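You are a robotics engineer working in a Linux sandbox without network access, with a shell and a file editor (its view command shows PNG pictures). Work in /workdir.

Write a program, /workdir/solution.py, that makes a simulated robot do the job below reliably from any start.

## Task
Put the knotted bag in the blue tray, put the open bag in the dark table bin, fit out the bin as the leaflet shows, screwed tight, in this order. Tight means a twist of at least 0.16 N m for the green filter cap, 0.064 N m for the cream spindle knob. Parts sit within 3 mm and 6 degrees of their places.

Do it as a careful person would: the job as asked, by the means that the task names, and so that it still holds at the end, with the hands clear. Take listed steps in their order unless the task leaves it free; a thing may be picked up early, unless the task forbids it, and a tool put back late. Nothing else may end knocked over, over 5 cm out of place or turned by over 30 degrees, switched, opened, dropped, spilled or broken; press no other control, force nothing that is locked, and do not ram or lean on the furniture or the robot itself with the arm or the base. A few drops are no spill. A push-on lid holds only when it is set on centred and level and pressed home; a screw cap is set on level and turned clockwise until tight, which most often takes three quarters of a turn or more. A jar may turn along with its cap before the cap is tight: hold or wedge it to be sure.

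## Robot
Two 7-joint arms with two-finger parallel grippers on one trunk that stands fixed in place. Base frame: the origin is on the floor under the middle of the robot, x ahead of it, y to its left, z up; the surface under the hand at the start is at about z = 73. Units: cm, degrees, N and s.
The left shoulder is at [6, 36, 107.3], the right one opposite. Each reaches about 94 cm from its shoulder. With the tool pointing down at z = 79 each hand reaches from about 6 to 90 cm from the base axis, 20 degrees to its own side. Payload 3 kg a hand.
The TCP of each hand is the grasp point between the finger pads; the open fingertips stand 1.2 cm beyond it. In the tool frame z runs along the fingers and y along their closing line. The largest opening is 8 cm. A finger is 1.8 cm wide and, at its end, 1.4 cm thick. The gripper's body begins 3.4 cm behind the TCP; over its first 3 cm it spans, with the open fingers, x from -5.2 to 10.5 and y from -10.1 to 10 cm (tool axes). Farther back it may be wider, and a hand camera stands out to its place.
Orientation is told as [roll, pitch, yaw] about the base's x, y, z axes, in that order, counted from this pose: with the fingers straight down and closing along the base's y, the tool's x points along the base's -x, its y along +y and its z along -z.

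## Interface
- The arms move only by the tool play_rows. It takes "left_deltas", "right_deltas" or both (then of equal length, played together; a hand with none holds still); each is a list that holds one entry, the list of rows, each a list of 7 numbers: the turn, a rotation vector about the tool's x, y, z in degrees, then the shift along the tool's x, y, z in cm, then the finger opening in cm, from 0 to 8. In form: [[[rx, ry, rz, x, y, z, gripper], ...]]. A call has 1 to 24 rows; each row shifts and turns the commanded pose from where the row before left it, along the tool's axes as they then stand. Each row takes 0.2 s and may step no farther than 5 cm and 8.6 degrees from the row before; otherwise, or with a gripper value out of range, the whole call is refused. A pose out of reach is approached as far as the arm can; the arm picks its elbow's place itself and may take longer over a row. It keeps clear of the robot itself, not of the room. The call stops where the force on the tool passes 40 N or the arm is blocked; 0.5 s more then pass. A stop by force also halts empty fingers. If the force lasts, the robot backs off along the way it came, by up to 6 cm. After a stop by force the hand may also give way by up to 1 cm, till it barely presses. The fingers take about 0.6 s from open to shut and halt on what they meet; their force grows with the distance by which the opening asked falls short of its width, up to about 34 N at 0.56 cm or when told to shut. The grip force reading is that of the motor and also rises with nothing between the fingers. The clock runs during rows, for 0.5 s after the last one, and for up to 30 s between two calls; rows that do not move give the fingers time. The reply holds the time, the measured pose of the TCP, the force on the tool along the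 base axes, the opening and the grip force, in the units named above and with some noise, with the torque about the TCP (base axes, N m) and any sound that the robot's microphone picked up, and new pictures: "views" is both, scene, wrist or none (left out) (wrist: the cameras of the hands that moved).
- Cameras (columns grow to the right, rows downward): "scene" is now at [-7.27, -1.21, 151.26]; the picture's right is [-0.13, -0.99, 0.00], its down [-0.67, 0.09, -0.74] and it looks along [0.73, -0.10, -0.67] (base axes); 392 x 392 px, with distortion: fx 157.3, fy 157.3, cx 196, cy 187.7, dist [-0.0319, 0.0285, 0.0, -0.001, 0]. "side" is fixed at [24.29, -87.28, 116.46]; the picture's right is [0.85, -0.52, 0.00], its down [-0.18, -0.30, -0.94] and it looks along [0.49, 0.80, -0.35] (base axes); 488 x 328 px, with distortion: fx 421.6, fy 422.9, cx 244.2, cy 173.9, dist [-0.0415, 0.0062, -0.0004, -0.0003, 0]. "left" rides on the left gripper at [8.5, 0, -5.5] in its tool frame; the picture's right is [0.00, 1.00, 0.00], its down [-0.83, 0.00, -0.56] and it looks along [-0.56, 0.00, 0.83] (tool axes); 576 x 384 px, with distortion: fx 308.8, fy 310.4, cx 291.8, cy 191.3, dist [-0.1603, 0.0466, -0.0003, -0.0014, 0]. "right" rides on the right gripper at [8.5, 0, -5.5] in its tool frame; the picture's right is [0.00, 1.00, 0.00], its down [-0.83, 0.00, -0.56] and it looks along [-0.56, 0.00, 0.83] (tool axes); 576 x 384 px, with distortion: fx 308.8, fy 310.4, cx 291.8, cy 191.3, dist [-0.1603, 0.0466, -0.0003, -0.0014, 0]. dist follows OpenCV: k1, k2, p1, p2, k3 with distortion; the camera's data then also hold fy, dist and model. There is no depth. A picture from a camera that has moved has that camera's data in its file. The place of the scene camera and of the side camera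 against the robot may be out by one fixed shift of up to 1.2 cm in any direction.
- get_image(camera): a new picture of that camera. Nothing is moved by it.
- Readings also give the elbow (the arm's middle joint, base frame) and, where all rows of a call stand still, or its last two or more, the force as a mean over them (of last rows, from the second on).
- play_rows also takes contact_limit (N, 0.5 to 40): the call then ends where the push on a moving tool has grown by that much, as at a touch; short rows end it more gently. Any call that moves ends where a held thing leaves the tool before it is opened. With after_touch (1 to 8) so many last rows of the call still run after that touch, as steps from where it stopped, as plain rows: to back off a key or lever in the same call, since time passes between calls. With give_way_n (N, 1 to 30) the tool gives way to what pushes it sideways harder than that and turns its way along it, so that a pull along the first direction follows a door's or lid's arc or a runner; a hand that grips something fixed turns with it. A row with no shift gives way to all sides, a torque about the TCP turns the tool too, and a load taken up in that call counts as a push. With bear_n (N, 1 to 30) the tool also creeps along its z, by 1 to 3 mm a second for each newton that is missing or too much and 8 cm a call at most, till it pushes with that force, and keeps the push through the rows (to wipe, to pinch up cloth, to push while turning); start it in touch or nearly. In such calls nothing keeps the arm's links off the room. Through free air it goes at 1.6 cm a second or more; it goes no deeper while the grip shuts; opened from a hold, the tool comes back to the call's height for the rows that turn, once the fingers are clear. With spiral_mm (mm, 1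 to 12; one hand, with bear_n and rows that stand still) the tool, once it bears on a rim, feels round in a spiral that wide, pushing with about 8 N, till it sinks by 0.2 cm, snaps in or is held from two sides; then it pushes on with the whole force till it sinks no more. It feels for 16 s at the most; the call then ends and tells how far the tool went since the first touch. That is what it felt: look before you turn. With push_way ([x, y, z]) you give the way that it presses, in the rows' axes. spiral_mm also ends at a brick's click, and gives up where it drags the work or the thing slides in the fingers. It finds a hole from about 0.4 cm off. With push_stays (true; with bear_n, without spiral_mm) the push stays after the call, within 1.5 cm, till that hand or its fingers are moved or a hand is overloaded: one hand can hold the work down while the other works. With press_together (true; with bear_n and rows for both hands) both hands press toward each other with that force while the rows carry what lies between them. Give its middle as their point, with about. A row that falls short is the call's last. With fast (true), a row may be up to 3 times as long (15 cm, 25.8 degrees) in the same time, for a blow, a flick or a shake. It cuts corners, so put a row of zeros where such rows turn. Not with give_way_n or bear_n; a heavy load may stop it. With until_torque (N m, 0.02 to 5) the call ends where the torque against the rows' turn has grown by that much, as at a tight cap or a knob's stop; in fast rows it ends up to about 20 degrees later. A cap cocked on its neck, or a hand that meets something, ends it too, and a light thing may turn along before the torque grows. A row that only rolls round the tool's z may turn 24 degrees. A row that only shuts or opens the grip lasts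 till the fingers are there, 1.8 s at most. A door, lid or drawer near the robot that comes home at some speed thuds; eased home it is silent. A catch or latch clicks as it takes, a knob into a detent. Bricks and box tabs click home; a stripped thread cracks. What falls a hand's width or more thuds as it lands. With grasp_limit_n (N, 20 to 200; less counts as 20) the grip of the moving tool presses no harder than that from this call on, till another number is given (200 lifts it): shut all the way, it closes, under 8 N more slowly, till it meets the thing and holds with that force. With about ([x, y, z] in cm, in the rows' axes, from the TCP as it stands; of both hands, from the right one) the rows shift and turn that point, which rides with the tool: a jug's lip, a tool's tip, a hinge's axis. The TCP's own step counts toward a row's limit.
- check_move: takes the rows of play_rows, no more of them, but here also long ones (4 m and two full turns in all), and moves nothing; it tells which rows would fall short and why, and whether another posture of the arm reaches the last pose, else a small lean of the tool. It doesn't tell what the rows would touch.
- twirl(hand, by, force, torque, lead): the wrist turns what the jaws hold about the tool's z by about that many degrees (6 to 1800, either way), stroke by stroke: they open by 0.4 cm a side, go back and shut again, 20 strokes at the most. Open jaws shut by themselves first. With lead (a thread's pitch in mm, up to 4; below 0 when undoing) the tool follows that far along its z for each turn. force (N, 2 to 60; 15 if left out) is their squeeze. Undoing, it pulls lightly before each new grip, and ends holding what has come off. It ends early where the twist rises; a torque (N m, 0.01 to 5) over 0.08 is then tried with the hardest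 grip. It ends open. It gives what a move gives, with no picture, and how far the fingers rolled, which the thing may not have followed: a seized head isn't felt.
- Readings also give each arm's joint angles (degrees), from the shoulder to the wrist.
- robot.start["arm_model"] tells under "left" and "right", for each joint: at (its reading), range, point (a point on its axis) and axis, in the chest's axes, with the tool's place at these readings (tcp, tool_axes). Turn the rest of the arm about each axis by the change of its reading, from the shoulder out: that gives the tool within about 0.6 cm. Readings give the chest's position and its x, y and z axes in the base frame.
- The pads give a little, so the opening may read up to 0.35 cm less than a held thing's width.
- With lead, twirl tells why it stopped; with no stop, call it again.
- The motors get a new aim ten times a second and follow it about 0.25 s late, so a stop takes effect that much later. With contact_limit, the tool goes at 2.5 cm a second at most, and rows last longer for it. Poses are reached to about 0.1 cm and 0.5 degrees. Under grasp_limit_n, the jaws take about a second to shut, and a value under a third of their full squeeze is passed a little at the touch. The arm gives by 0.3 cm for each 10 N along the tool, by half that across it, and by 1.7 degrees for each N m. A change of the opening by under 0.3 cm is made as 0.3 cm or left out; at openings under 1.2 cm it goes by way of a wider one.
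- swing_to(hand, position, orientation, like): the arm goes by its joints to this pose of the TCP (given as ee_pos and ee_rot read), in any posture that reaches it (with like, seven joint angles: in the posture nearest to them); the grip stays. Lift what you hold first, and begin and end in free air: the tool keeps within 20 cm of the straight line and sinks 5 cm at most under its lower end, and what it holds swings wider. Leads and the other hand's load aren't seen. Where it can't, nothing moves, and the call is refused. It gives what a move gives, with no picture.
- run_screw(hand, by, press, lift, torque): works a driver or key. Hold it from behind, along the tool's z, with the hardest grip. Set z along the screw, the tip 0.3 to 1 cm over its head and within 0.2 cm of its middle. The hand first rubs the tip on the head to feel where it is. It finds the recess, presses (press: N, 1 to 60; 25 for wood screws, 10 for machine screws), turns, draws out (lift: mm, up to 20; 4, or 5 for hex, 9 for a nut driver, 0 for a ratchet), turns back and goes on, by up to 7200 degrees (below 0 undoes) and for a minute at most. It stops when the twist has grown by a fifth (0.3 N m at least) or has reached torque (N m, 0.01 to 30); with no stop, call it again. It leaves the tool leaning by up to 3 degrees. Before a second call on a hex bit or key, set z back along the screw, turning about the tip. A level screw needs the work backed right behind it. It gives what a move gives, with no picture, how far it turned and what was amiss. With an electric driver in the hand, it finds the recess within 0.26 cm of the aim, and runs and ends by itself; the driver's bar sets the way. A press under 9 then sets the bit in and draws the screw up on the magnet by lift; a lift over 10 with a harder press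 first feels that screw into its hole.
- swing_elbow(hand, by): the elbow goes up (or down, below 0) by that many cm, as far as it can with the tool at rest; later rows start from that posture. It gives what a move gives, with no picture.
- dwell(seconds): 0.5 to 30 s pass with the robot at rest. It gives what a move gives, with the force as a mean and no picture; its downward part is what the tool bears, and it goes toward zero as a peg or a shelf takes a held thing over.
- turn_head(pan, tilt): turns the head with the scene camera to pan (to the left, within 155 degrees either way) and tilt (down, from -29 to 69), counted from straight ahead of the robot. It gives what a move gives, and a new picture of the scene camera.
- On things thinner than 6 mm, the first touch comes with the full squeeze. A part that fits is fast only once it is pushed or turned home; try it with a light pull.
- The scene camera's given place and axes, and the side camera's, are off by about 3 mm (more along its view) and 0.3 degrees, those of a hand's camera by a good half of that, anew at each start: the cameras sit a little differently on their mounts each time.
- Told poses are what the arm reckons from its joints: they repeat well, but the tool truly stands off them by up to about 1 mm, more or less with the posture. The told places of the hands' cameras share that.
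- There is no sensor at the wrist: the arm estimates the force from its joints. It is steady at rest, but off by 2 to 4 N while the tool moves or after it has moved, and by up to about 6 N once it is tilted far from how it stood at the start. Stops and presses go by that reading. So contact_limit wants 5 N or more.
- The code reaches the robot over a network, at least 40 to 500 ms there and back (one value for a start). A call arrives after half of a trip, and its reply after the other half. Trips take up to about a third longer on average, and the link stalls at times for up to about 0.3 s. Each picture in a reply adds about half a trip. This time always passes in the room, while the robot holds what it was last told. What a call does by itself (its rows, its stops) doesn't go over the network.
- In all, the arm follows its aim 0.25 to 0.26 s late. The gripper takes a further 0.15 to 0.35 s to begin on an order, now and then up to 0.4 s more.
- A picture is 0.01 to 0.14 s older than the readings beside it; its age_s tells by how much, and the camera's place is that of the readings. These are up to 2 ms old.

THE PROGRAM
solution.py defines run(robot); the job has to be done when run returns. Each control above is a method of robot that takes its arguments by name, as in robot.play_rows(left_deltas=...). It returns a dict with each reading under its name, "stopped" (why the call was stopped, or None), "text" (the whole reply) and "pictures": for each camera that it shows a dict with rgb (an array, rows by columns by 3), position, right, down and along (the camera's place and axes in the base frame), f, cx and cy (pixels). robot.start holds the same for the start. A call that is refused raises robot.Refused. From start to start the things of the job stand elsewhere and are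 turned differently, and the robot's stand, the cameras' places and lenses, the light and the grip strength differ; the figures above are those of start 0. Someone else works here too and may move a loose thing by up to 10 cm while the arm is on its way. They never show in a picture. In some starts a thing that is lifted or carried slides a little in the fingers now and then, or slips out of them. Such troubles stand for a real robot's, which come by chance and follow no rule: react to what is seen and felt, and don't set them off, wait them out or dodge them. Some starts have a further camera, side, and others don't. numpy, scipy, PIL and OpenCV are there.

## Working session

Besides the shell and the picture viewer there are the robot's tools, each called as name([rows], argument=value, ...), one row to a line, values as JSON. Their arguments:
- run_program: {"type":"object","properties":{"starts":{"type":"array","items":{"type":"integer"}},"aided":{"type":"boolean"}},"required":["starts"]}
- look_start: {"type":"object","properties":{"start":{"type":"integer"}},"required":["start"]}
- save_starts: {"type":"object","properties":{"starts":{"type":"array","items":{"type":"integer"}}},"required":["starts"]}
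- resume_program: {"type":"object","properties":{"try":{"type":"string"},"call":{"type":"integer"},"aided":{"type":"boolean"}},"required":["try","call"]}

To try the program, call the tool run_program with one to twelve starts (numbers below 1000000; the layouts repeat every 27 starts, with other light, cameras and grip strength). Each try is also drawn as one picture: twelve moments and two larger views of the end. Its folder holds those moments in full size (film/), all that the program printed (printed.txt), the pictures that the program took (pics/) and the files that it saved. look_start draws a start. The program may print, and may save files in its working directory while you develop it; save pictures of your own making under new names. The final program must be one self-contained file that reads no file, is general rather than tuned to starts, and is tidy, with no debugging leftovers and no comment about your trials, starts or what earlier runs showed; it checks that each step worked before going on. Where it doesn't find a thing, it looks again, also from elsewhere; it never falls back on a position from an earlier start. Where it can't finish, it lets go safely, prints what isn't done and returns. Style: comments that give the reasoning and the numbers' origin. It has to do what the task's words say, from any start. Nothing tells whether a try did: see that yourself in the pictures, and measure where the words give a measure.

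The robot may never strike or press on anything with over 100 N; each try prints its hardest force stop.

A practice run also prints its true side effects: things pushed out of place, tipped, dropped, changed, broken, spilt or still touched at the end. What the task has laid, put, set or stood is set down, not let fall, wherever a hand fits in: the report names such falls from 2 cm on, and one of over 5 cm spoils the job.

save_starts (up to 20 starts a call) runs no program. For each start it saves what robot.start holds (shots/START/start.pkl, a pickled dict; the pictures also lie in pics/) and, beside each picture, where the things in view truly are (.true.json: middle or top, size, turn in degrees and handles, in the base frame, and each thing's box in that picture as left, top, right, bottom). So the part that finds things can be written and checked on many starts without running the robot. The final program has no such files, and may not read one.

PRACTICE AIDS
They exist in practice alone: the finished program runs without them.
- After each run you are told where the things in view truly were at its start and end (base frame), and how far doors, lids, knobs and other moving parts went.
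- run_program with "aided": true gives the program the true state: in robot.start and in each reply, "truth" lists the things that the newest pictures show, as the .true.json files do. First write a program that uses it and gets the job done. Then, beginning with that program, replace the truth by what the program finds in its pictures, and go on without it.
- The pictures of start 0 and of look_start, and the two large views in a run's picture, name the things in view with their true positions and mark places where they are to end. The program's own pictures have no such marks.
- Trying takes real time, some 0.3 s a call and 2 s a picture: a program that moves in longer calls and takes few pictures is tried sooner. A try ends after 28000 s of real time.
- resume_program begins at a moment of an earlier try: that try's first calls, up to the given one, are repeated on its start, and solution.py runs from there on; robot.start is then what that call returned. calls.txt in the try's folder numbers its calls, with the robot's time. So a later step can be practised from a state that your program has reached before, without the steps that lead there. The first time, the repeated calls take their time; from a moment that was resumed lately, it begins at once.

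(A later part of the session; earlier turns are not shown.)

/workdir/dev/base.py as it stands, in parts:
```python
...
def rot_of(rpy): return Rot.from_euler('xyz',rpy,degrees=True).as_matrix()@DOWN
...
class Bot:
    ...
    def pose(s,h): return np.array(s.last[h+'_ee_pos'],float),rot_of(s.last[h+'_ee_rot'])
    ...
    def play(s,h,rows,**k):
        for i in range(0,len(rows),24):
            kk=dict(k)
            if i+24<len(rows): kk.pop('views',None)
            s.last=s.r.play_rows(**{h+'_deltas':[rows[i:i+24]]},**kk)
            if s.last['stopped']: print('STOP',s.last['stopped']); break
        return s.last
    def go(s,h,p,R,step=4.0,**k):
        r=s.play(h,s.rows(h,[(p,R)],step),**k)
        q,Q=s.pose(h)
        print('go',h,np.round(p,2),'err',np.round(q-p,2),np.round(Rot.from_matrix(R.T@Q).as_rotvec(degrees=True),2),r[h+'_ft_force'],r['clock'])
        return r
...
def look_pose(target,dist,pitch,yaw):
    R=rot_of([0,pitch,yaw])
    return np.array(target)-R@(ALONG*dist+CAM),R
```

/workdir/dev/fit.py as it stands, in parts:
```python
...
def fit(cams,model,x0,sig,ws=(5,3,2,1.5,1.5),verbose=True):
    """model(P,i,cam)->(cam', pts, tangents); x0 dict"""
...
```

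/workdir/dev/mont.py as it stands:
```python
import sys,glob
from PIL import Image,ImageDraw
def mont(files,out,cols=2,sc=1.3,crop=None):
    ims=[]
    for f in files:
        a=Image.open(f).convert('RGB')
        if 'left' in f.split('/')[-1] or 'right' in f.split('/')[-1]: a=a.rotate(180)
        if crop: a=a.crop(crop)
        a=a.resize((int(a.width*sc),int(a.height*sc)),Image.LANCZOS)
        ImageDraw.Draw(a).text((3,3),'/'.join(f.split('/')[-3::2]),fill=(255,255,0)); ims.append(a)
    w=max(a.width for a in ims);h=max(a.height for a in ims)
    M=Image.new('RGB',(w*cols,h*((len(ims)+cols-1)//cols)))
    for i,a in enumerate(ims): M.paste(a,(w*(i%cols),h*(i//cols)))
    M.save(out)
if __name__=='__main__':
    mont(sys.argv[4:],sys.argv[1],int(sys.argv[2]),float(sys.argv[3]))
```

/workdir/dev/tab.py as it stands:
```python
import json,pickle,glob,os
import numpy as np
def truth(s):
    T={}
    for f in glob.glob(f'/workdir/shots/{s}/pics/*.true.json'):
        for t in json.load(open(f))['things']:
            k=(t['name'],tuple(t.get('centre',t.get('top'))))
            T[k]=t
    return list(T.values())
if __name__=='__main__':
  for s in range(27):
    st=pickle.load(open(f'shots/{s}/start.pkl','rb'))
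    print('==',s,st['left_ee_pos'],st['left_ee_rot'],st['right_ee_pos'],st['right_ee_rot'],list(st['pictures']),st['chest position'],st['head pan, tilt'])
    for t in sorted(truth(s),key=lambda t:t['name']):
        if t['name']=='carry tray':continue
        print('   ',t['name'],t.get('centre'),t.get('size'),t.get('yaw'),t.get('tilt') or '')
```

View /workdir/v/a.png

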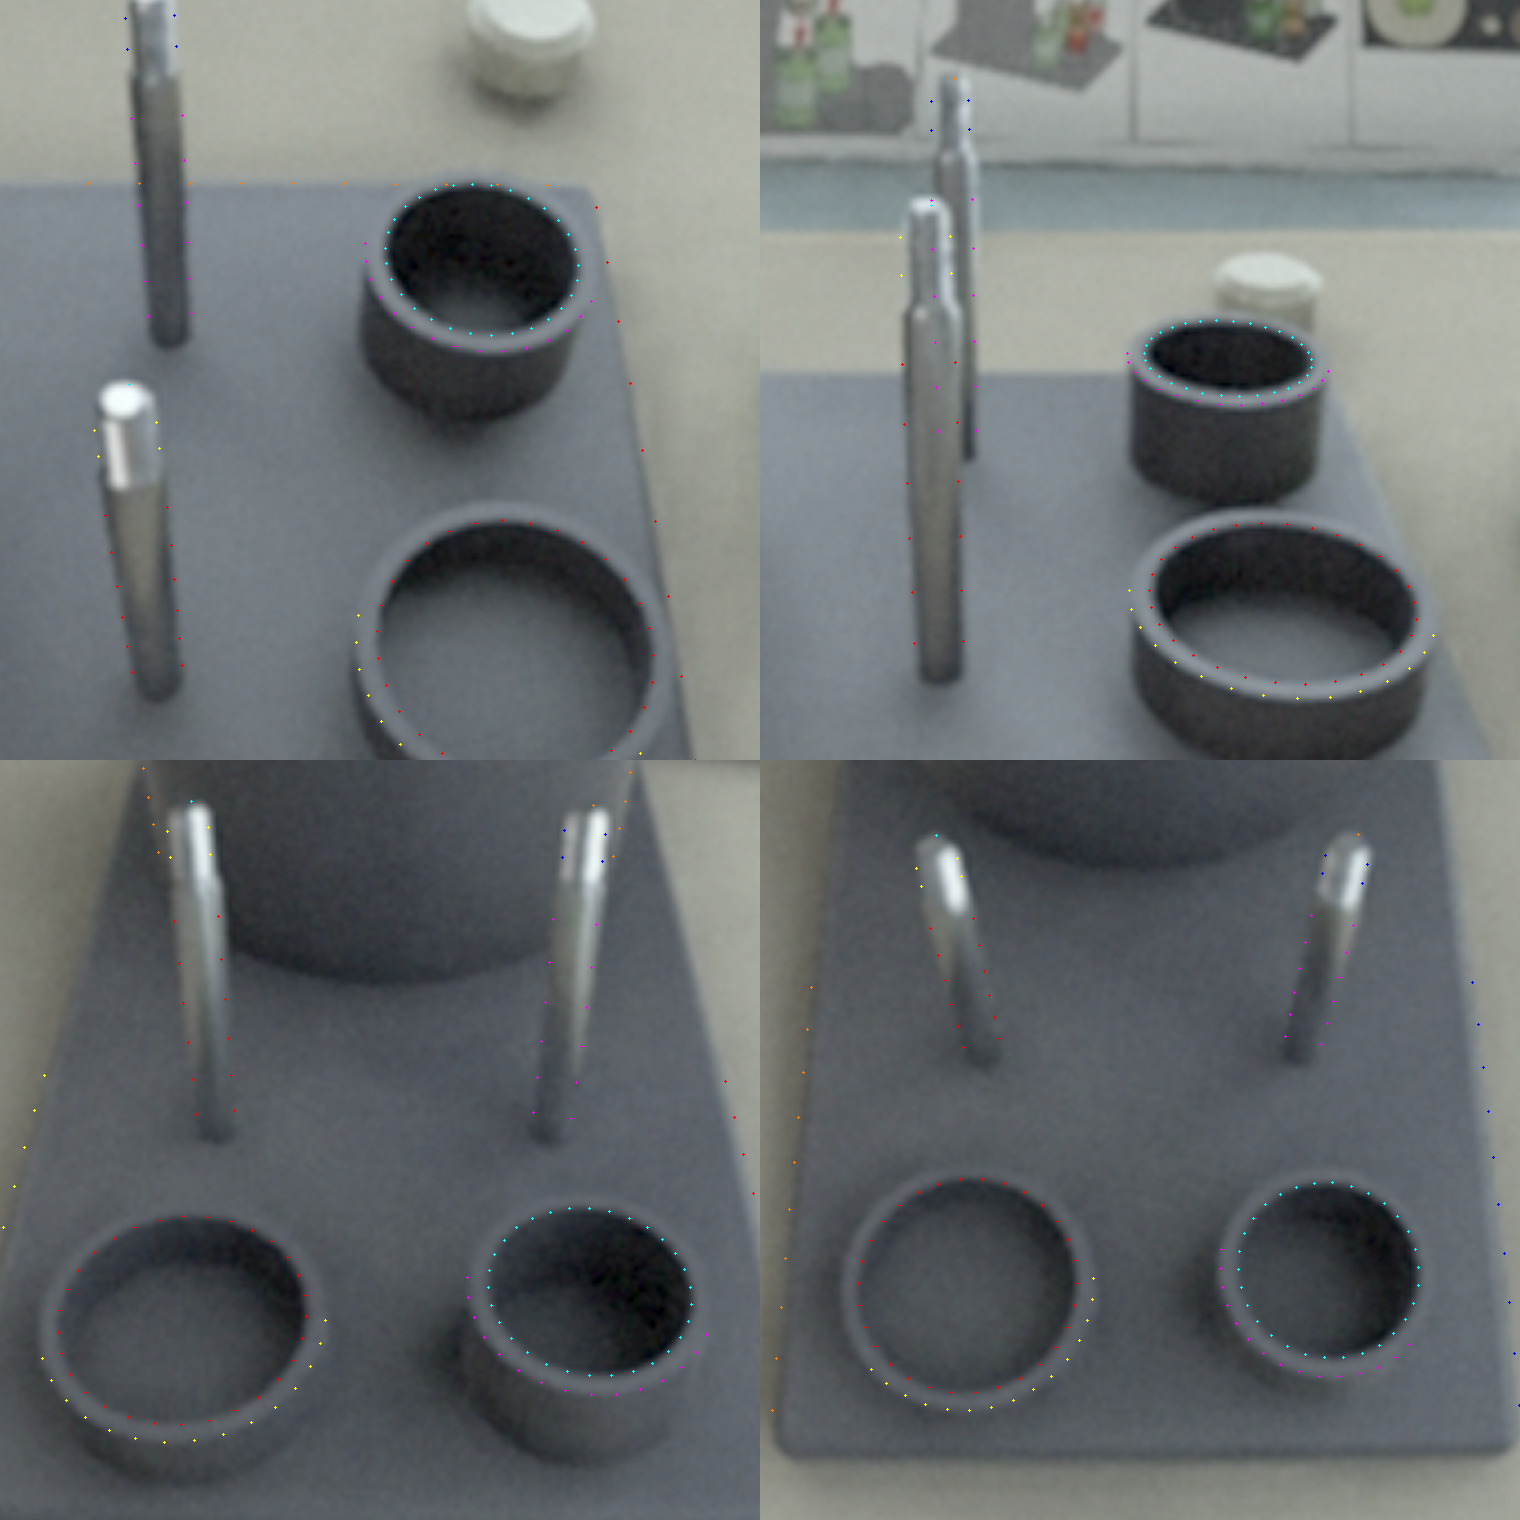

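```bash
cd /workdir
cat >> dev/base.py <<'E'
import builtins
_LOG=open('log.txt','w')
def print(*a): builtins.print(*a,file=_LOG,flush=True)
def show(r,h,tag=''):
    extra=[l for l in r['text'].split('\n') if not l.startswith(('left_','right_','chest','head','clock','left joints','right joints'))]
    print(tag,r['clock'],'p',r[h+'_ee_pos'],'r',r[h+'_ee_rot'],'F',r[h+'_ft_force'],'T',r[h+'_wrist_torque'],'w',r[h+'_gripper_width'],r[h+'_grip_force'],r['stopped'] or '',*extra)
def tr(r,name): return [(t.get('centre'),t.get('tilt'),t.get('yaw'),t.get('foot_top_z',t.get('corners'))) for t in r.get('truth',[]) if name in t['name']]
def jaws(b,h,w,**k):
    b.grip[h]=w; r=b.play(h,[[0,0,0,0,0,0,w]],**k); show(r,h,'jaws'); return r
def still(b,h,n=2,**k):
    r=b.play(h,[[0,0,0,0,0,0,b.grip[h]]]*n,**k); show(r,h,'still'); return r
E
cat > dev/e3.py <<'E'
def run(robot):
    b=Bot(robot); h='left'
    O=np.array([73.1,-12,0]); B=O+[0,5.5,0]
    def L(h,t,d,pitch,yaw):
        p,R=look_pose(t,d,pitch,yaw); r=b.go(h,p,R); return r
    def see(n):
        r=robot.get_image(camera='right'); print(n,tr(r,n))
    L('right',B+[0,0,90],30,-35,75)
    R=rot_of([0,-8,-30]); b.grip[h]=6
    b.go(h,B+[0,0,100],R)
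    for i in range(3): still(b,h)
    for i in range(3): show(b.play(h,[[0,0,0,0.03,0,0,6]]),h,'small')
    for i in range(3): show(b.play(h,[[0,0,0,0,0.05,0,6]]),h,'small')
    b.go(h,B+[0,0,89.5],R); b.go(h,B+[0,0,89.5],R); b.go(h,B+[0,0,89.5],R)
    jaws(b,h,0,grasp_limit_n=20,views='wrist')
    b.go(h,B+[0,0,105],R,step=2); see('knotted'); still(b,h,3)
    T=O+[-7.5,34.2,0]
    b.go(h,T+[0,0,105],R,step=3); b.go(h,T+[0,0,89],R,step=3)
    show(b.go(h,T+[0,0,87],R,step=.3,contact_limit=6),h)
    r=jaws(b,h,6,views='wrist'); print(tr(r,'knotted')); b.go(h,T+[0,0,100],R)
    G=O+[-7.5,20,0]; R=rot_of([0,0,-90]); b.grip[h]=3
    b.go(h,G+[-5,0,100],R); b.go(h,G+[-5,0,83.7],R,step=2,views='wrist')
    jaws(b,h,0,views='wrist')
    r=b.go(h,G+[-5,0,101],R,step=2,views='wrist'); print(tr(r,'open'))
    b.go(h,B+[-4.5,0,101],R,step=2); see('open')
    show(b.go(h,B+[-4.5,0,90],R,step=2),h); see('open')
    b.go(h,B+[-3,0,89],R,step=1)
    show(b.go(h,B+[-3,0,85.6],R,step=.5,contact_limit=8),h); see('open')
    r=jaws(b,h,1.2,views='wrist'); print(tr(r,'open'))
    r=b.go(h,B+[-3,0,100],R,step=1,views='wrist'); print(tr(r,'open'))
    Q=np.array([81.9,28.6,0]); R=rot_of([0,0,-150]); u=R[:,1]*(1 if R[0,1]<0 else -1); b.grip[h]=3.5
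    b.go(h,Q+6.3*u+[0,0,100],R); b.go(h,Q+6.3*u+[0,0,75.6],R,step=2,views='wrist')
    r=jaws(b,h,0,views='wrist',grasp_limit_n=200); print(tr(r,'ring'))
    r=b.go(h,Q+6.3*u+[0,0,95],R,step=2,views='wrist'); print(tr(r,'ring'))
    R=rot_of([0,0,-122]); u=R[:,1]*(1 if R[0,1]<0 else -1)
    b.go(h,B+6.3*u+[0,0,104],R,step=2)
    b.go('right',*look_pose(B+[0,0,101],20,-80,75)); see('ring')
    L('right',B+[0,0,90],24,-45,75)
    b.go(h,B+6.3*u+[0,0,91],R,step=2);b.go(h,B+6.3*u+[0,0,91],R,step=2); see('ring')
    show(b.go(h,B+6.3*u+[0,0,87],R,step=.2,contact_limit=8),h); see('ring')
    still(b,h,10,bear_n=20); see('ring')
    jaws(b,h,3); r=b.go(h,B+6.3*u+[0,0,100],R,step=2); see('ring')
    D=O+[12,18.3,0]; u=np.array([-.85,.52,0]); R=rot_of([0,0,-31]); b.grip[h]=0
    R=rot_of([0,5,-211]);b.grip[h]=2
    b.go(h,D+5.3*u+[0,0,100],R); b.go(h,D+5.3*u+[0,0,78],R,step=2)
    r=b.go(h,D+5.3*u+[0,0,75],R,step=.2,contact_limit=6,views='wrist'); show(r,h); print(tr(r,'lid'))
    p=b.pose(h)[0]
    r=b.go(h,p+6*u,R,step=.4,bear_n=5,views='wrist'); show(r,h); print(tr(r,'lid'))
    r=b.go(h,p+6*u+[0,0,10],R,views='wrist'); print(tr(r,'lid'))
E
cat dev/base.py dev/e3.py > solution.py
```

```text
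(no output)
```

run_program(starts=[0], aided=true)

```text
start 0: the program ran to its end; ended at 100 s after 59 calls; force stops 0; side effects: none; picture: runs/005_start0/film.png
truly, at the start (base frame, cm): knotted bag middle [73.1, -6.5, 83.8], turned -90.0 degrees; carry tray top [65.6, 22.2, 74.3], turned -90.0 degrees; open bag middle [65.6, 8.0, 78.6]; green rim ring middle [81.9, 28.6, 75.0], turned -84.0 degrees; cream bin lid middle [85.1, 6.3, 75.7], turned -90.0 degrees; charcoal filter middle [60.9, -24.8, 75.0], turned 73.0 degrees; small bag roll middle [75.6, -30.0, 77.0], turned -90.0 degrees; small bag roll middle [75.6, -38.0, 77.0], turned -90.0 degrees; round wooden brush middle [62.9, -50.0, 77.7], turned 50.0 degrees; small scent bottle middle [74.6, -46.0, 78.8], turned -90.0 degrees; green filter cap middle [62.6, -38.0, 75.2], turned -90.0 degrees; cream spindle knob middle [85.0, -24.3, 74.8], turned 111.0 degrees; cream spindle knob middle [81.7, -49.4, 74.8], turned -124.0 degrees; blue tray middle [65.6, 22.2, 75.6], turned -90.0 degrees; dark table bin middle [73.1, -12.0, 81.2], turned -90.0 degrees; beige work board middle [74.1, -11.5, 73.4], turned -90.0 degrees
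truly, at the end (base frame, cm): knotted bag middle [65.6, 22.1, 82.6], turned -91.0 degrees; carry tray top [65.6, 22.2, 74.3], turned -90.0 degrees; open bag middle [74.2, -6.7, 80.2]; green rim ring middle [73.1, -6.6, 88.8], turned -55.0 degrees; cream bin lid middle [80.0, 9.4, 75.7], turned -90.0 degrees; charcoal filter middle [60.9, -24.8, 75.0], turned 73.0 degrees; small bag roll middle [75.6, -30.0, 77.0], turned -90.0 degrees; small bag roll middle [75.6, -38.0, 77.0], turned -90.0 degrees; round wooden brush middle [62.9, -50.0, 77.7], turned 50.0 degrees; small scent bottle middle [74.6, -46.0, 78.8], turned -90.0 degrees; green filter cap middle [62.6, -38.0, 75.2], turned -90.0 degrees; cream spindle knob middle [85.0, -24.3, 74.8], turned 111.0 degrees; cream spindle knob middle [81.7, -49.4, 74.8], turned -124.0 degrees; blue tray middle [65.6, 22.2, 75.6], turned -90.0 degrees; dark table bin middle [73.2, -12.1, 81.2], turned -90.0 degrees; beige work board middle [74.1, -11.5, 73.4], turned -90.0 degrees
```

```bash
cd /workdir; R=runs/005_start0; ls $R; cut -c1-250 $(find $R -name log.txt) | sed 's/go left/go/; s/  */ /g'; F=($(ls $R/pics/*.png | grep -v /000)); echo ${#F[@]}; python3 dev/mont.py v/a.png 4 0.7 ${F[@]:0:24}
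```

```text
calls.txt
film
film.png
log.txt
pics
printed.txt
solution.py
go right [ 68.46 -23.81 101.02] err [ 0.03 0.01 -0. ] [-0.03 -0.1 -0.33] [2.5, -1.7, 0.7] 3.0
go [ 73.1 -6.5 100. ] err [-0.02 0.03 0.05] [-0.01 0.1 -0.1 ] [-0.1, -0.4, 0.7] 4.8
still 5.8 p [73.06, -6.42, 99.96] r [-0.1, -7.9, -29.8] F [-0.2, -0.6, 0.4] T [0.04, -0.16, -0.06] w 5.98 0.1 
still 6.8 p [73.06, -6.43, 99.96] r [-0.1, -7.9, -29.8] F [-0.1, -0.6, 0.4] T [0.02, -0.14, -0.06] w 5.98 0.2 
still 7.8 p [73.06, -6.43, 99.96] r [-0.1, -7.9, -29.8] F [-0.1, -0.6, 0.3] T [0.03, -0.15, -0.05] w 5.98 0.1 
small 8.7 p [73.06, -6.44, 99.97] r [-0.1, -7.9, -29.8] F [-0.1, -0.6, 0.3] T [0.04, -0.15, -0.06] w 5.98 0.1 
small 9.5 p [73.06, -6.45, 99.95] r [-0.1, -7.9, -29.8] F [-0.1, -0.7, 0.3] T [0.04, -0.15, -0.05] w 5.98 0.1 
small 10.3 p [73.06, -6.45, 99.96] r [-0.1, -7.9, -29.8] F [-0.2, -0.6, 0.3] T [0.03, -0.16, -0.06] w 5.98 0.1 
small 11.1 p [73.06, -6.45, 99.96] r [-0.1, -7.9, -29.8] F [-0.1, -0.7, 0.4] T [0.04, -0.15, -0.06] w 5.98 0.1 
small 11.9 p [73.09, -6.34, 99.95] r [-0.1, -7.9, -29.8] F [-0.4, -1.4, 0.3] T [0.14, -0.19, 0.11] w 5.98 0.0 
small 12.8 p [73.08, -6.34, 99.97] r [-0.1, -7.9, -29.8] F [-0.4, -1.2, 0.2] T [0.14, -0.2, 0.12] w 5.98 0.1 
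go [73.1 -6.5 89.5] err [ 0.02 -0.04 0.06] [-0.06 -0.2 0.3 ] [0.7, 1.3, 1.6] 14.0
go [73.1 -6.5 89.5] err [ 0.01 0.01 -0.04] [ 0.07 0.2 -0.2 ] [0.6, 1.4, 0.9] 14.8
go [73.1 -6.5 89.5] err [ 0.04 0.03 -0.03] [-0.01 0.1 -0.1 ] [1.0, 1.2, 1.0] 15.6
jaws 18.1 p [73.13, -6.48, 89.5] r [-0.1, -7.9, -29.9] F [0.7, 1.3, 1.3] T [-0.18, 0.07, 0.02] w 2.18 15.5 
go [ 73.1 -6.5 105. ] err [-0.11 0.02 0. ] [-0.1 -0.3 -0. ] [-0.5, 0.7, -0.3] 20.9
knotted [([73.0, -6.5, 99.3], 0, -90.0, [90.9, 107.6])]
still 22.2 p [73.0, -6.48, 105.01] r [0.2, -8.4, -30.0] F [-0.6, 0.6, -0.3] T [-0.14, -0.13, -0.12] w 1.73 18.7 
go [ 65.6 22.2 105. ] err [ 0.09 -0.01 0.13] [ 0.2 0.2 -0. ] [0.3, 0.2, 0.2] 24.9
go [65.6 22.2 89. ] err [ 0.06 -0.04 -0.04] [ 0.01 -0.2 0.1 ] [-0.6, -0.7, 0.5] 26.7
STOP stopped in row 5 (left hand): the force on the tool changed by as much as was asked; the commanded pose now lies on the row's line, as far along as the tool got
go [65.6 22.2 87. ] err [0.03 0.01 1.34] [ 0.01 -0.1 0.1 ] [0.4, -0.2, 1.5] 28.3
 28.3 p [65.63, 22.21, 88.34] r [0.0, -8.1, -30.1] F [0.4, -0.2, 1.5] T [0.05, -0.07, 0.18] w 1.73 18.1 stopped in row 5 (left hand): the force on the tool changed by as much as was asked; the commanded pose now lies on the row's line, as far along a
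jaws 30.0 p [65.63, 22.2, 88.36] r [-0.1, -7.9, -30.1] F [0.5, 0.3, 1.2] T [0.08, 0.0, 0.26] w 5.98 0.0 
[([65.6, 22.2, 82.6], 0, -91.0, [74.3, 90.9])]
go [ 65.6 22.2 100. ] err [-0.04 -0. 0.03] [0.11 0.1 0.1 ] [1.0, 1.1, 1.0] 31.4
go [ 60.6 8. 100. ] err [ 0.04 -0.01 -0.14] [-0.2 0.5 -0.2] [0.5, 2.4, 0.9] 33.7
go [60.6 8. 83.7] err [-0.05 -0.08 -0.09] [-0.1 -0. 0.1] [-0.2, 0.1, 1.2] 36.1
jaws 38.7 p [60.55, 7.94, 83.62] r [0.1, 0.0, -90.1] F [0.1, 0.1, 1.3] T [0.02, -0.11, 0.22] w 0.17 19.9 
go [ 60.6 8. 101. ] err [ 0.08 0.04 -0.02] [ 0. -0.1 0. ] [0.4, 0.1, 1.0] 41.2
[([64.9, 8.0, 95.7], None, None, [[69.0, 4.2, 101.4], [68.8, 11.4, 101.5], [62.7, 12.7, 101.9], [61.4, 5.1, 91.2]])]
go [ 68.6 -6.5 101. ] err [0.03 0.08 0.12] [-0.1 -0. 0. ] [0.8, 1.2, 1.2] 43.7
open [([72.8, -6.5, 95.8], None, None, [[76.9, -10.4, 101.5], [76.8, -3.2, 101.6], [69.7, -2.8, 102.1], [69.4, -9.5, 91.4]])]
go [68.6 -6.5 90. ] err [-0.11 -0.12 -0.07] [-0.1 -0. 0.1] [1.0, 0.4, 1.8] 45.7
 45.7 p [68.49, -6.62, 89.93] r [0.1, 0.0, -90.1] F [1.0, 0.4, 1.8] T [0.0, 0.02, 0.24] w 0.17 20.5 
open [([72.7, -6.6, 84.6], None, None, [[76.8, -10.5, 90.4], [76.7, -3.3, 90.5], [70.6, -2.0, 90.8], [69.3, -9.6, 80.2]])]
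go [70.1 -6.5 89. ] err [ 0.03 0.08 -0.1 ] [0. 0. 0.1] [-0.8, 0.1, 2.0] 46.9
go [70.1 -6.5 85.6] err [ 0.02 -0.09 0.07] [ 0.4 0.1 -0.3] [-0.1, -0.4, 1.1] 48.9
 48.9 p [70.12, -6.59, 85.67] r [-0.4, 0.1, -89.7] F [-0.1, -0.4, 1.1] T [0.0, 0.04, 0.25] w 0.17 20.0 
open [([74.2, -6.4, 80.5], None, None, [[72.1, -10.9, 86.7], [78.1, -10.0, 86.4], [77.9, -2.6, 86.4], [71.9, -1.8, 86.6]])]
jaws 50.1 p [70.16, -6.56, 85.72] r [-0.2, 0.0, -89.7] F [0.2, -0.6, 1.0] T [-0.01, 0.06, 0.18] w 1.16 0.0 
[([74.2, -6.4, 80.3], None, None, [[72.0, -10.8, 86.5], [78.0, -10.1, 86.3], [77.6, -2.8, 86.3], [70.6, -2.7, 86.4]])]
go [ 70.1 -6.5 100. ] err [-0.04 -0.01 -0.03] [0.2 0. 0.2] [0.6, 0.7, 0.0] 53.8
[([74.1, -6.3, 80.2], None, None, [[70.7, -9.7, 86.4], [77.8, -10.1, 86.3], [77.5, -2.9, 86.4], [70.4, -2.6, 86.3]])]
go [ 78.75 34.06 100. ] err [-0.11 0.02 -0.1 ] [-0.4 -0.1 0.2] [1.1, -0.5, 0.4] 56.7
go [78.75 34.06 75.6 ] err [ 0.05 0.07 -0.06] [ 0.2 0.2 -0.1] [0.9, 1.1, 1.0] 59.9
jaws 61.2 p [78.8, 34.16, 75.56] r [-0.1, 0.2, -149.6] F [0.5, 1.0, 1.2] T [-0.34, 0.02, -0.01] w 1.39 34.1 
[([81.9, 28.7, 75.0], 0, -84.0, [73.9, 76.1])]
go [78.75 34.06 95. ] err [ 0.05 -0.04 -0.03] [-0.1 -0.1 -0. ] [0.9, 1.0, -0.1] 63.9
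[([81.9, 28.5, 94.4], 0, -84.0, [93.2, 95.5])]
go [ 67.76 -3.16 104. ] err [-0.04 0.02 -0.15] [-0. 0.1 0.2] [1.8, 0.7, 1.4] 68.8
go right [ 70.16 -17.46 100.22] err [0.06 0.04 0.04] [-0.09 0.1 -0.12] [6.5, -0.8, 2.2] 70.6
ring [([73.0, -6.5, 103.2], 1, -57.0, [102.0, 104.5])]
go right [ 69.56 -19.71 96.62] err [-0.02 -0.06 -0.04] [ 0.18 -0.1 0.28] [3.6, 0.4, 1.7] 72.5
go [67.76 -3.16 91. ] err [-0.05 -0.03 -0.02] [ 0. 0. -0.3] [0.7, 0.0, 0.0] 74.5
go [67.76 -3.16 91. ] err [0.06 0. 0.04] [0.1 0. 0.2] [1.4, -0.7, 0.2] 75.4
ring [([73.0, -6.6, 90.4], 1, -56.0, [89.1, 91.7])]
STOP stopped in row 12 (left hand): the force on the tool changed by as much as was asked; the commanded pose now lies on the row's line, as far along as the tool got
go [67.76 -3.16 87. ] err [ 0.11 -0.01 2.32] [-0.3 -0.1 0.1] [1.1, 0.7, 1.8] 78.6
 78.6 p [67.87, -3.17, 89.32] r [0.3, -0.1, -122.1] F [1.1, 0.7, 1.8] T [-0.01, 0.06, 0.06] w 1.39 33.8 stopped in row 12 (left hand): the force on the tool changed by as much as was asked; the commanded pose now lies on the row's line, as far along 
ring [([73.1, -6.5, 88.8], 0, -55.0, [87.7, 90.0])]
still 81.5 p [67.86, -3.22, 89.22] r [0.8, 0.2, -122.1] F [-3.7, 3.5, 20.1] T [-0.31, -0.04, -0.11] w 1.39 33.8 
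ring [([73.1, -6.6, 88.8], 0, -55.0, [87.7, 89.9])]
jaws 83.3 p [67.85, -3.19, 89.21] r [0.8, 0.3, -122.1] F [0.4, 1.0, 2.0] T [-0.12, -0.09, 0.08] w 2.99 0.1 
go [ 67.76 -3.16 100. ] err [ 0.1 0.03 -1.08] [0.7 0.1 0.1] [0.7, 0.1, 0.6] 85.1
ring [([73.1, -6.6, 88.8], 0, -55.0, [87.7, 89.9])]
go [ 80.6 9.06 100. ] err [-0.08 -0.02 -0.09] [-0.39 0.1 -0.1 ] [-0.1, 0.0, 0.1] 88.3
go [80.6 9.06 78. ] err [ 0.02 -0.01 0.12] [ 0.23 -0.2 -0.3 ] [-0.4, 0.4, 0.9] 91.1
STOP stopped in row 13 (left hand): the force on the tool changed by as much as was asked; the commanded pose now lies on the row's line, as far along as the tool got
go [80.6 9.06 75. ] err [0.03 0.15 1.27] [ 0.18 -0.2 0.2 ] [0.1, 0.0, 2.4] 94.4
 94.4 p [80.63, 9.21, 76.27] r [-0.2, 4.8, 148.8] F [0.1, 0.0, 2.4] T [0.01, -0.03, 0.19] w 1.97 0.1 stopped in row 13 (left hand): the force on the tool changed by as much as was asked; the commanded pose now lies on the row's line, as far along as 
[([85.1, 6.3, 75.7], 0, -90.0, [73.9, 77.5])]
go [75.53 12.33 76.27] err [-0.02 -0.07 -0.05] [0.18 0. 0.2 ] [0.7, -0.8, 5.2] 98.1
 98.1 p [75.51, 12.26, 76.22] r [-0.2, 5.0, 148.8] F [0.7, -0.8, 5.2] T [0.05, -0.1, 0.03] w 1.97 0.2 
[([80.0, 9.4, 75.8], 2, -90.0, [73.8, 77.9])]
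go [75.53 12.33 86.27] err [-0.09 0.05 -0.27] [-0.27 -0.1 -0.3 ] [-0.1, 0.4, 2.0] 99.5
[([80.0, 9.4, 75.7], 0, -90.0, [73.9, 77.5])]
22
```

View /workdir/v/a.png

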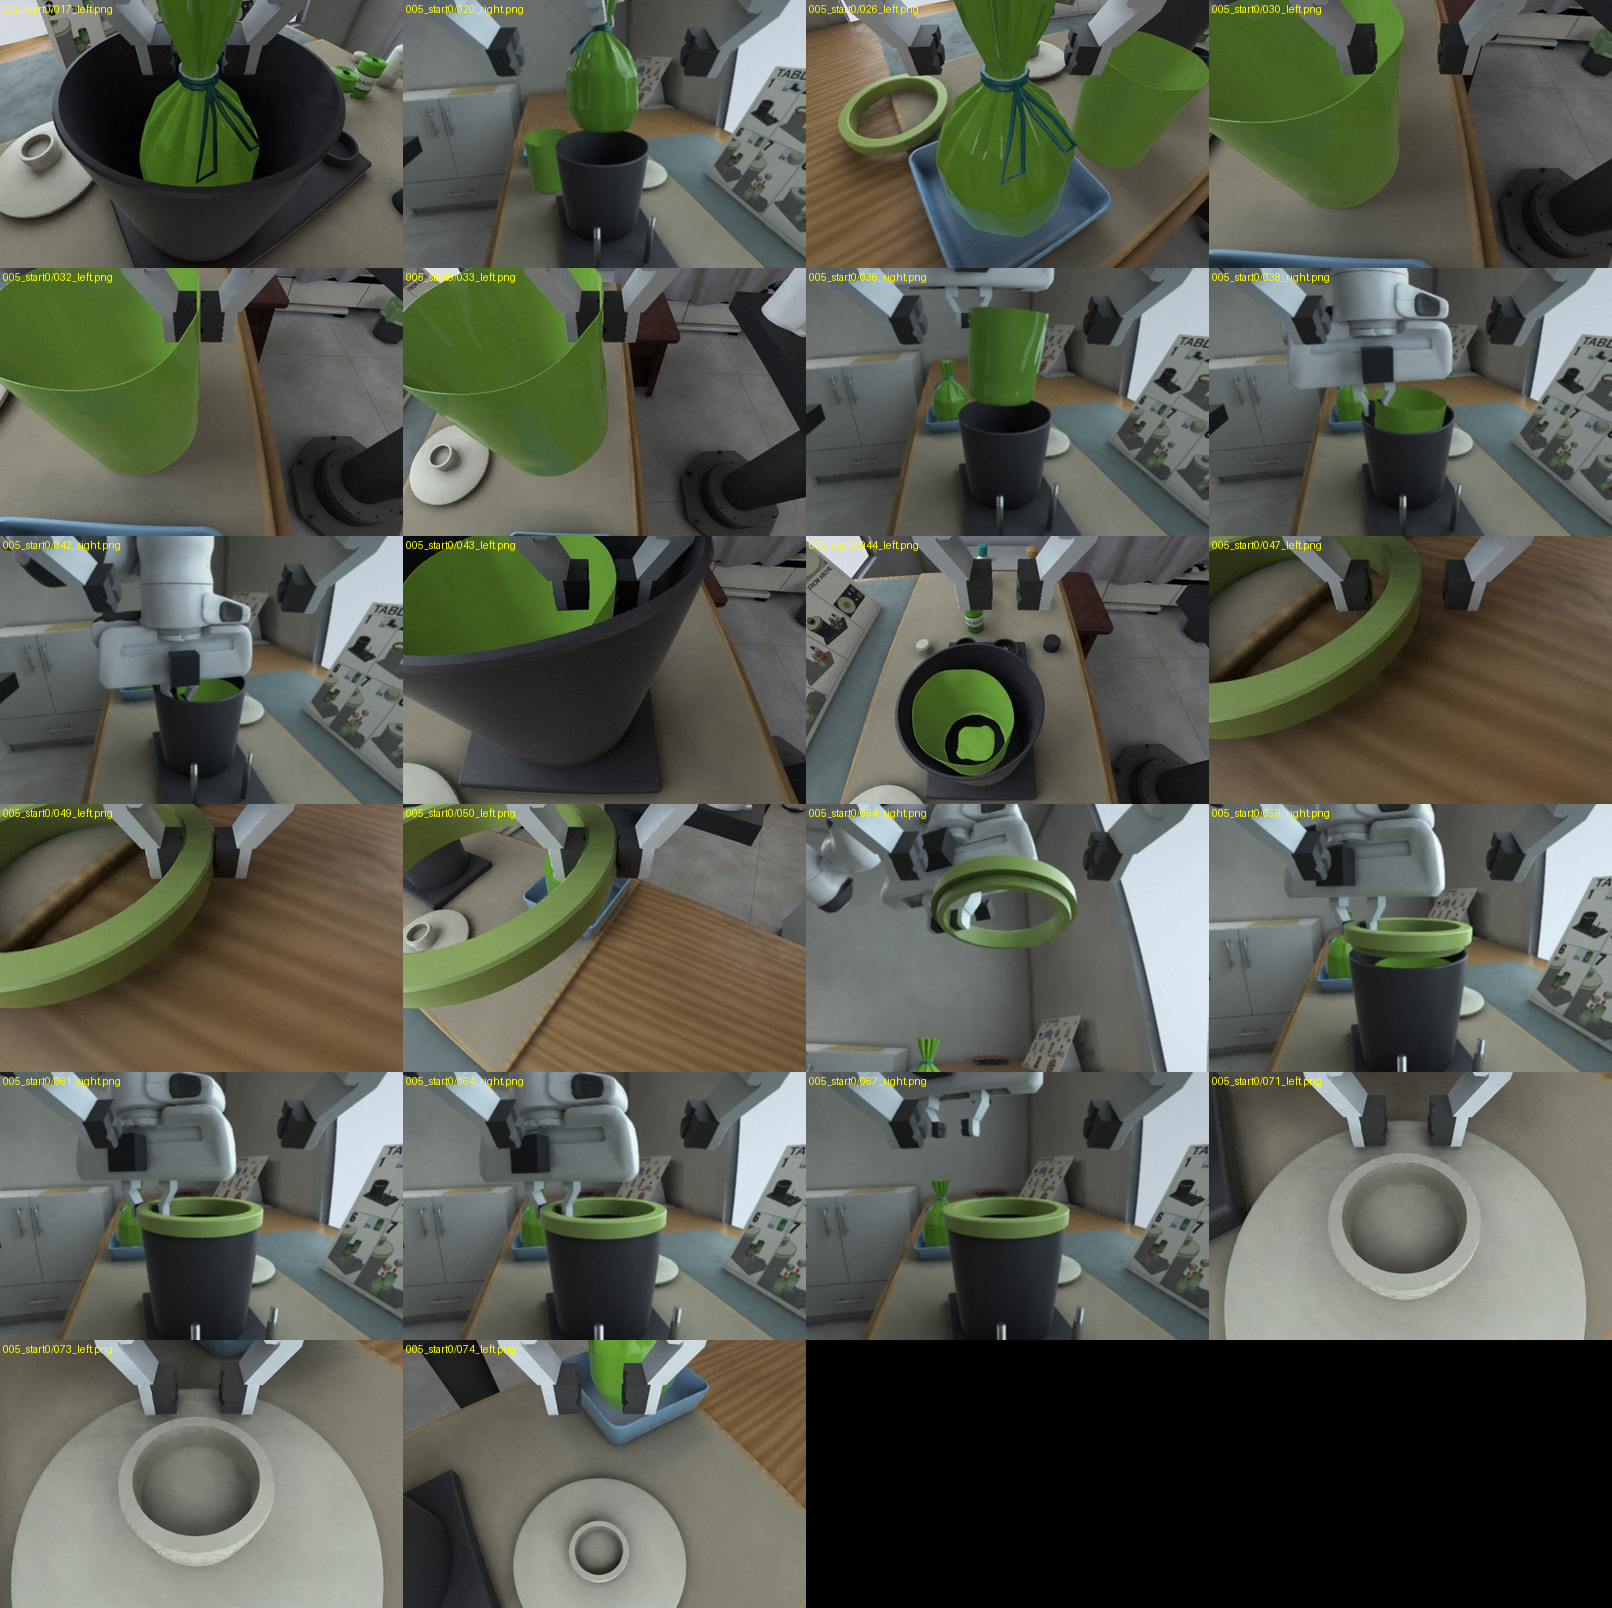

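```bash
cd /workdir
sed -i "s/print('go',h,np.round(p,2),'err'/(np.linalg.norm(q-p)>0.2) and print('go',h,np.round(p,2),'err'/; s/if s.last\['stopped'\]: print('STOP',s.last\['stopped'\]); break/if s.last['stopped']: break/; s/r\['stopped'\] or '',\*extra/*extra/" dev/base.py
cat > dev/e4.py <<'E'
def run(robot):
    b=Bot(robot); h='left'
    O=np.array([73.2,-12.06,0]); B=O+[0,5.5,0]
    def L(h,t,d,pitch,yaw):
        p,R=look_pose(t,d,pitch,yaw); r=b.go(h,p,R); return r
    def see(n,c='right'):
        r=robot.get_image(camera=c); print(n,tr(r,n),tr(r,'table bin')[-1:],tr(r,'lid'),tr(r,'ring'))
    def go2(h,p,R): b.go(h,p,R,step=2); b.go(h,p,R); return b.go(h,p,R)
    D=np.array([80,9.4,0]); R=rot_of([0,-5,-130]); b.grip[h]=6
    b.go(h,D+[0,0,97],b.pose(h)[1]);b.go(h,D+[0,0,97],R); go2(h,D+[0,0,77.3],R)
    r=jaws(b,h,0,views='wrist'); print(tr(r,'lid'))
    b.go(h,D+[0,0,97],R,step=2); R=rot_of([0,-5,-40])
    b.go(h,B+[0,0,105],R,step=2)
    b.go('right',*look_pose(B+[0,0,101],20,-75,75)); see('lid')
    L('right',B+[0,0,92],22,-50,75)
    go2(h,B+[0,0,94.2],R)
    show(b.go(h,B+[0,0,91],R,step=.2,contact_limit=6),h); see('lid')
    still(b,h,10,bear_n=25); see('lid')
    still(b,h,2); still(b,h,2)
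    show(b.play(h,[[0,0,0,0,0,-.1,0]]),h,'up.1')
    jaws(b,h,6)
    show(b.play(h,[[0,0,0,0,0,-.1,6]]),h,'up.1')
    show(b.play(h,[[0,0,0,0,0,-1,6]]),h,'up1')
    b.go(h,B+[0,0,103],R)
    L('left',B+[0,0,92],28,-45,-75)
    h='right'
    F=np.array([60.9,-24.8,0]); R=rot_of([0,0,0]); b.grip[h]=5
    b.go(h,F+[0,0,100],R); go2(h,F+[0,0,76.6],R)
    r=jaws(b,h,0,views='wrist',grasp_limit_n=20); print(tr(r,'charc'))
    b.go(h,F+[0,0,98],R); b.go(h,B+[0,0,98],R); go2(h,B+[0,0,96],R); see('charc','left')
    show(b.go(h,B+[0,0,92],R,step=.2,contact_limit=6,views='wrist'),h); see('charc','left')
    jaws(b,h,5); b.go(h,B+[0,0,100],R,views='wrist'); see('charc','left')
    F=np.array([62.6,-38,0]); R=rot_of([0,0,-90]); b.grip[h]=7
    b.go(h,F+[0,0,100],R); go2(h,F+[0,0,76],R)
    r=jaws(b,h,0,views='wrist',grasp_limit_n=200); print(tr(r,'cap'))
    b.go(h,F+[0,0,100],R); R=rot_of([0,0,90]); b.go(h,B+[0,0,100],R); go2(h,B+[0,0,97],R); see('cap','left')
    show(b.go(h,B+[0,0,92],R,step=.25,contact_limit=6,views='wrist'),h); see('cap','left')
    for i in range(6):
        show(b.play(h,[[0,0,6,0,0,0,0]]*5,bear_n=4,until_torque=0.2),h,'turn'); see('cap','left')
E
cat dev/base.py dev/e4.py > solution.py
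```

```text
(no output)
```

resume_program(try="005_start0", call=59, aided=true)

```text
start 0: the program ran to its end; ended at 192 s after 67 calls; force stops 0; side effects: bin vent is still touched; picture: runs/006_start0/film.png
truly, at the start (base frame, cm): knotted bag middle [73.1, -6.5, 83.8], turned -90.0 degrees; carry tray top [65.6, 22.2, 74.3], turned -90.0 degrees; open bag middle [65.6, 8.0, 78.6]; green rim ring middle [81.9, 28.6, 75.0], turned -84.0 degrees; cream bin lid middle [85.1, 6.3, 75.7], turned -90.0 degrees; charcoal filter middle [60.9, -24.8, 75.0], turned 73.0 degrees; small bag roll middle [75.6, -30.0, 77.0], turned -90.0 degrees; small bag roll middle [75.6, -38.0, 77.0], turned -90.0 degrees; round wooden brush middle [62.9, -50.0, 77.7], turned 50.0 degrees; small scent bottle middle [74.6, -46.0, 78.8], turned -90.0 degrees; green filter cap middle [62.6, -38.0, 75.2], turned -90.0 degrees; cream spindle knob middle [85.0, -24.3, 74.8], turned 111.0 degrees; cream spindle knob middle [81.7, -49.4, 74.8], turned -124.0 degrees; blue tray middle [65.6, 22.2, 75.6], turned -90.0 degrees; dark table bin middle [73.1, -12.0, 81.2], turned -90.0 degrees; beige work board middle [74.1, -11.5, 73.4], turned -90.0 degrees
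truly, at the end (base frame, cm): knotted bag middle [65.6, 22.1, 82.6], turned -91.0 degrees; carry tray top [65.6, 22.2, 74.3], turned -90.0 degrees; open bag middle [74.3, -6.7, 80.2]; green rim ring middle [73.2, -6.6, 88.8], turned -56.0 degrees; cream bin lid middle [73.2, -6.6, 91.0], turned -18.0 degrees; charcoal filter middle [73.2, -6.6, 92.9], turned 54.0 degrees; small bag roll middle [75.6, -30.0, 77.0], turned -90.0 degrees; small bag roll middle [75.6, -38.0, 77.0], turned -90.0 degrees; round wooden brush middle [62.9, -50.0, 77.7], turned 50.0 degrees; small scent bottle middle [74.6, -46.0, 78.8], turned -90.0 degrees; green filter cap middle [73.2, -6.6, 93.5], turned -90.0 degrees; cream spindle knob middle [85.0, -24.3, 74.8], turned 111.0 degrees; cream spindle knob middle [81.7, -49.4, 74.8], turned -124.0 degrees; dark table bin middle [73.3, -12.1, 81.2], turned -90.0 degrees; beige work board middle [74.1, -11.5, 73.4], turned -90.0 degrees; blue tray middle [65.6, 22.2, 75.6], turned -90.0 degrees
```

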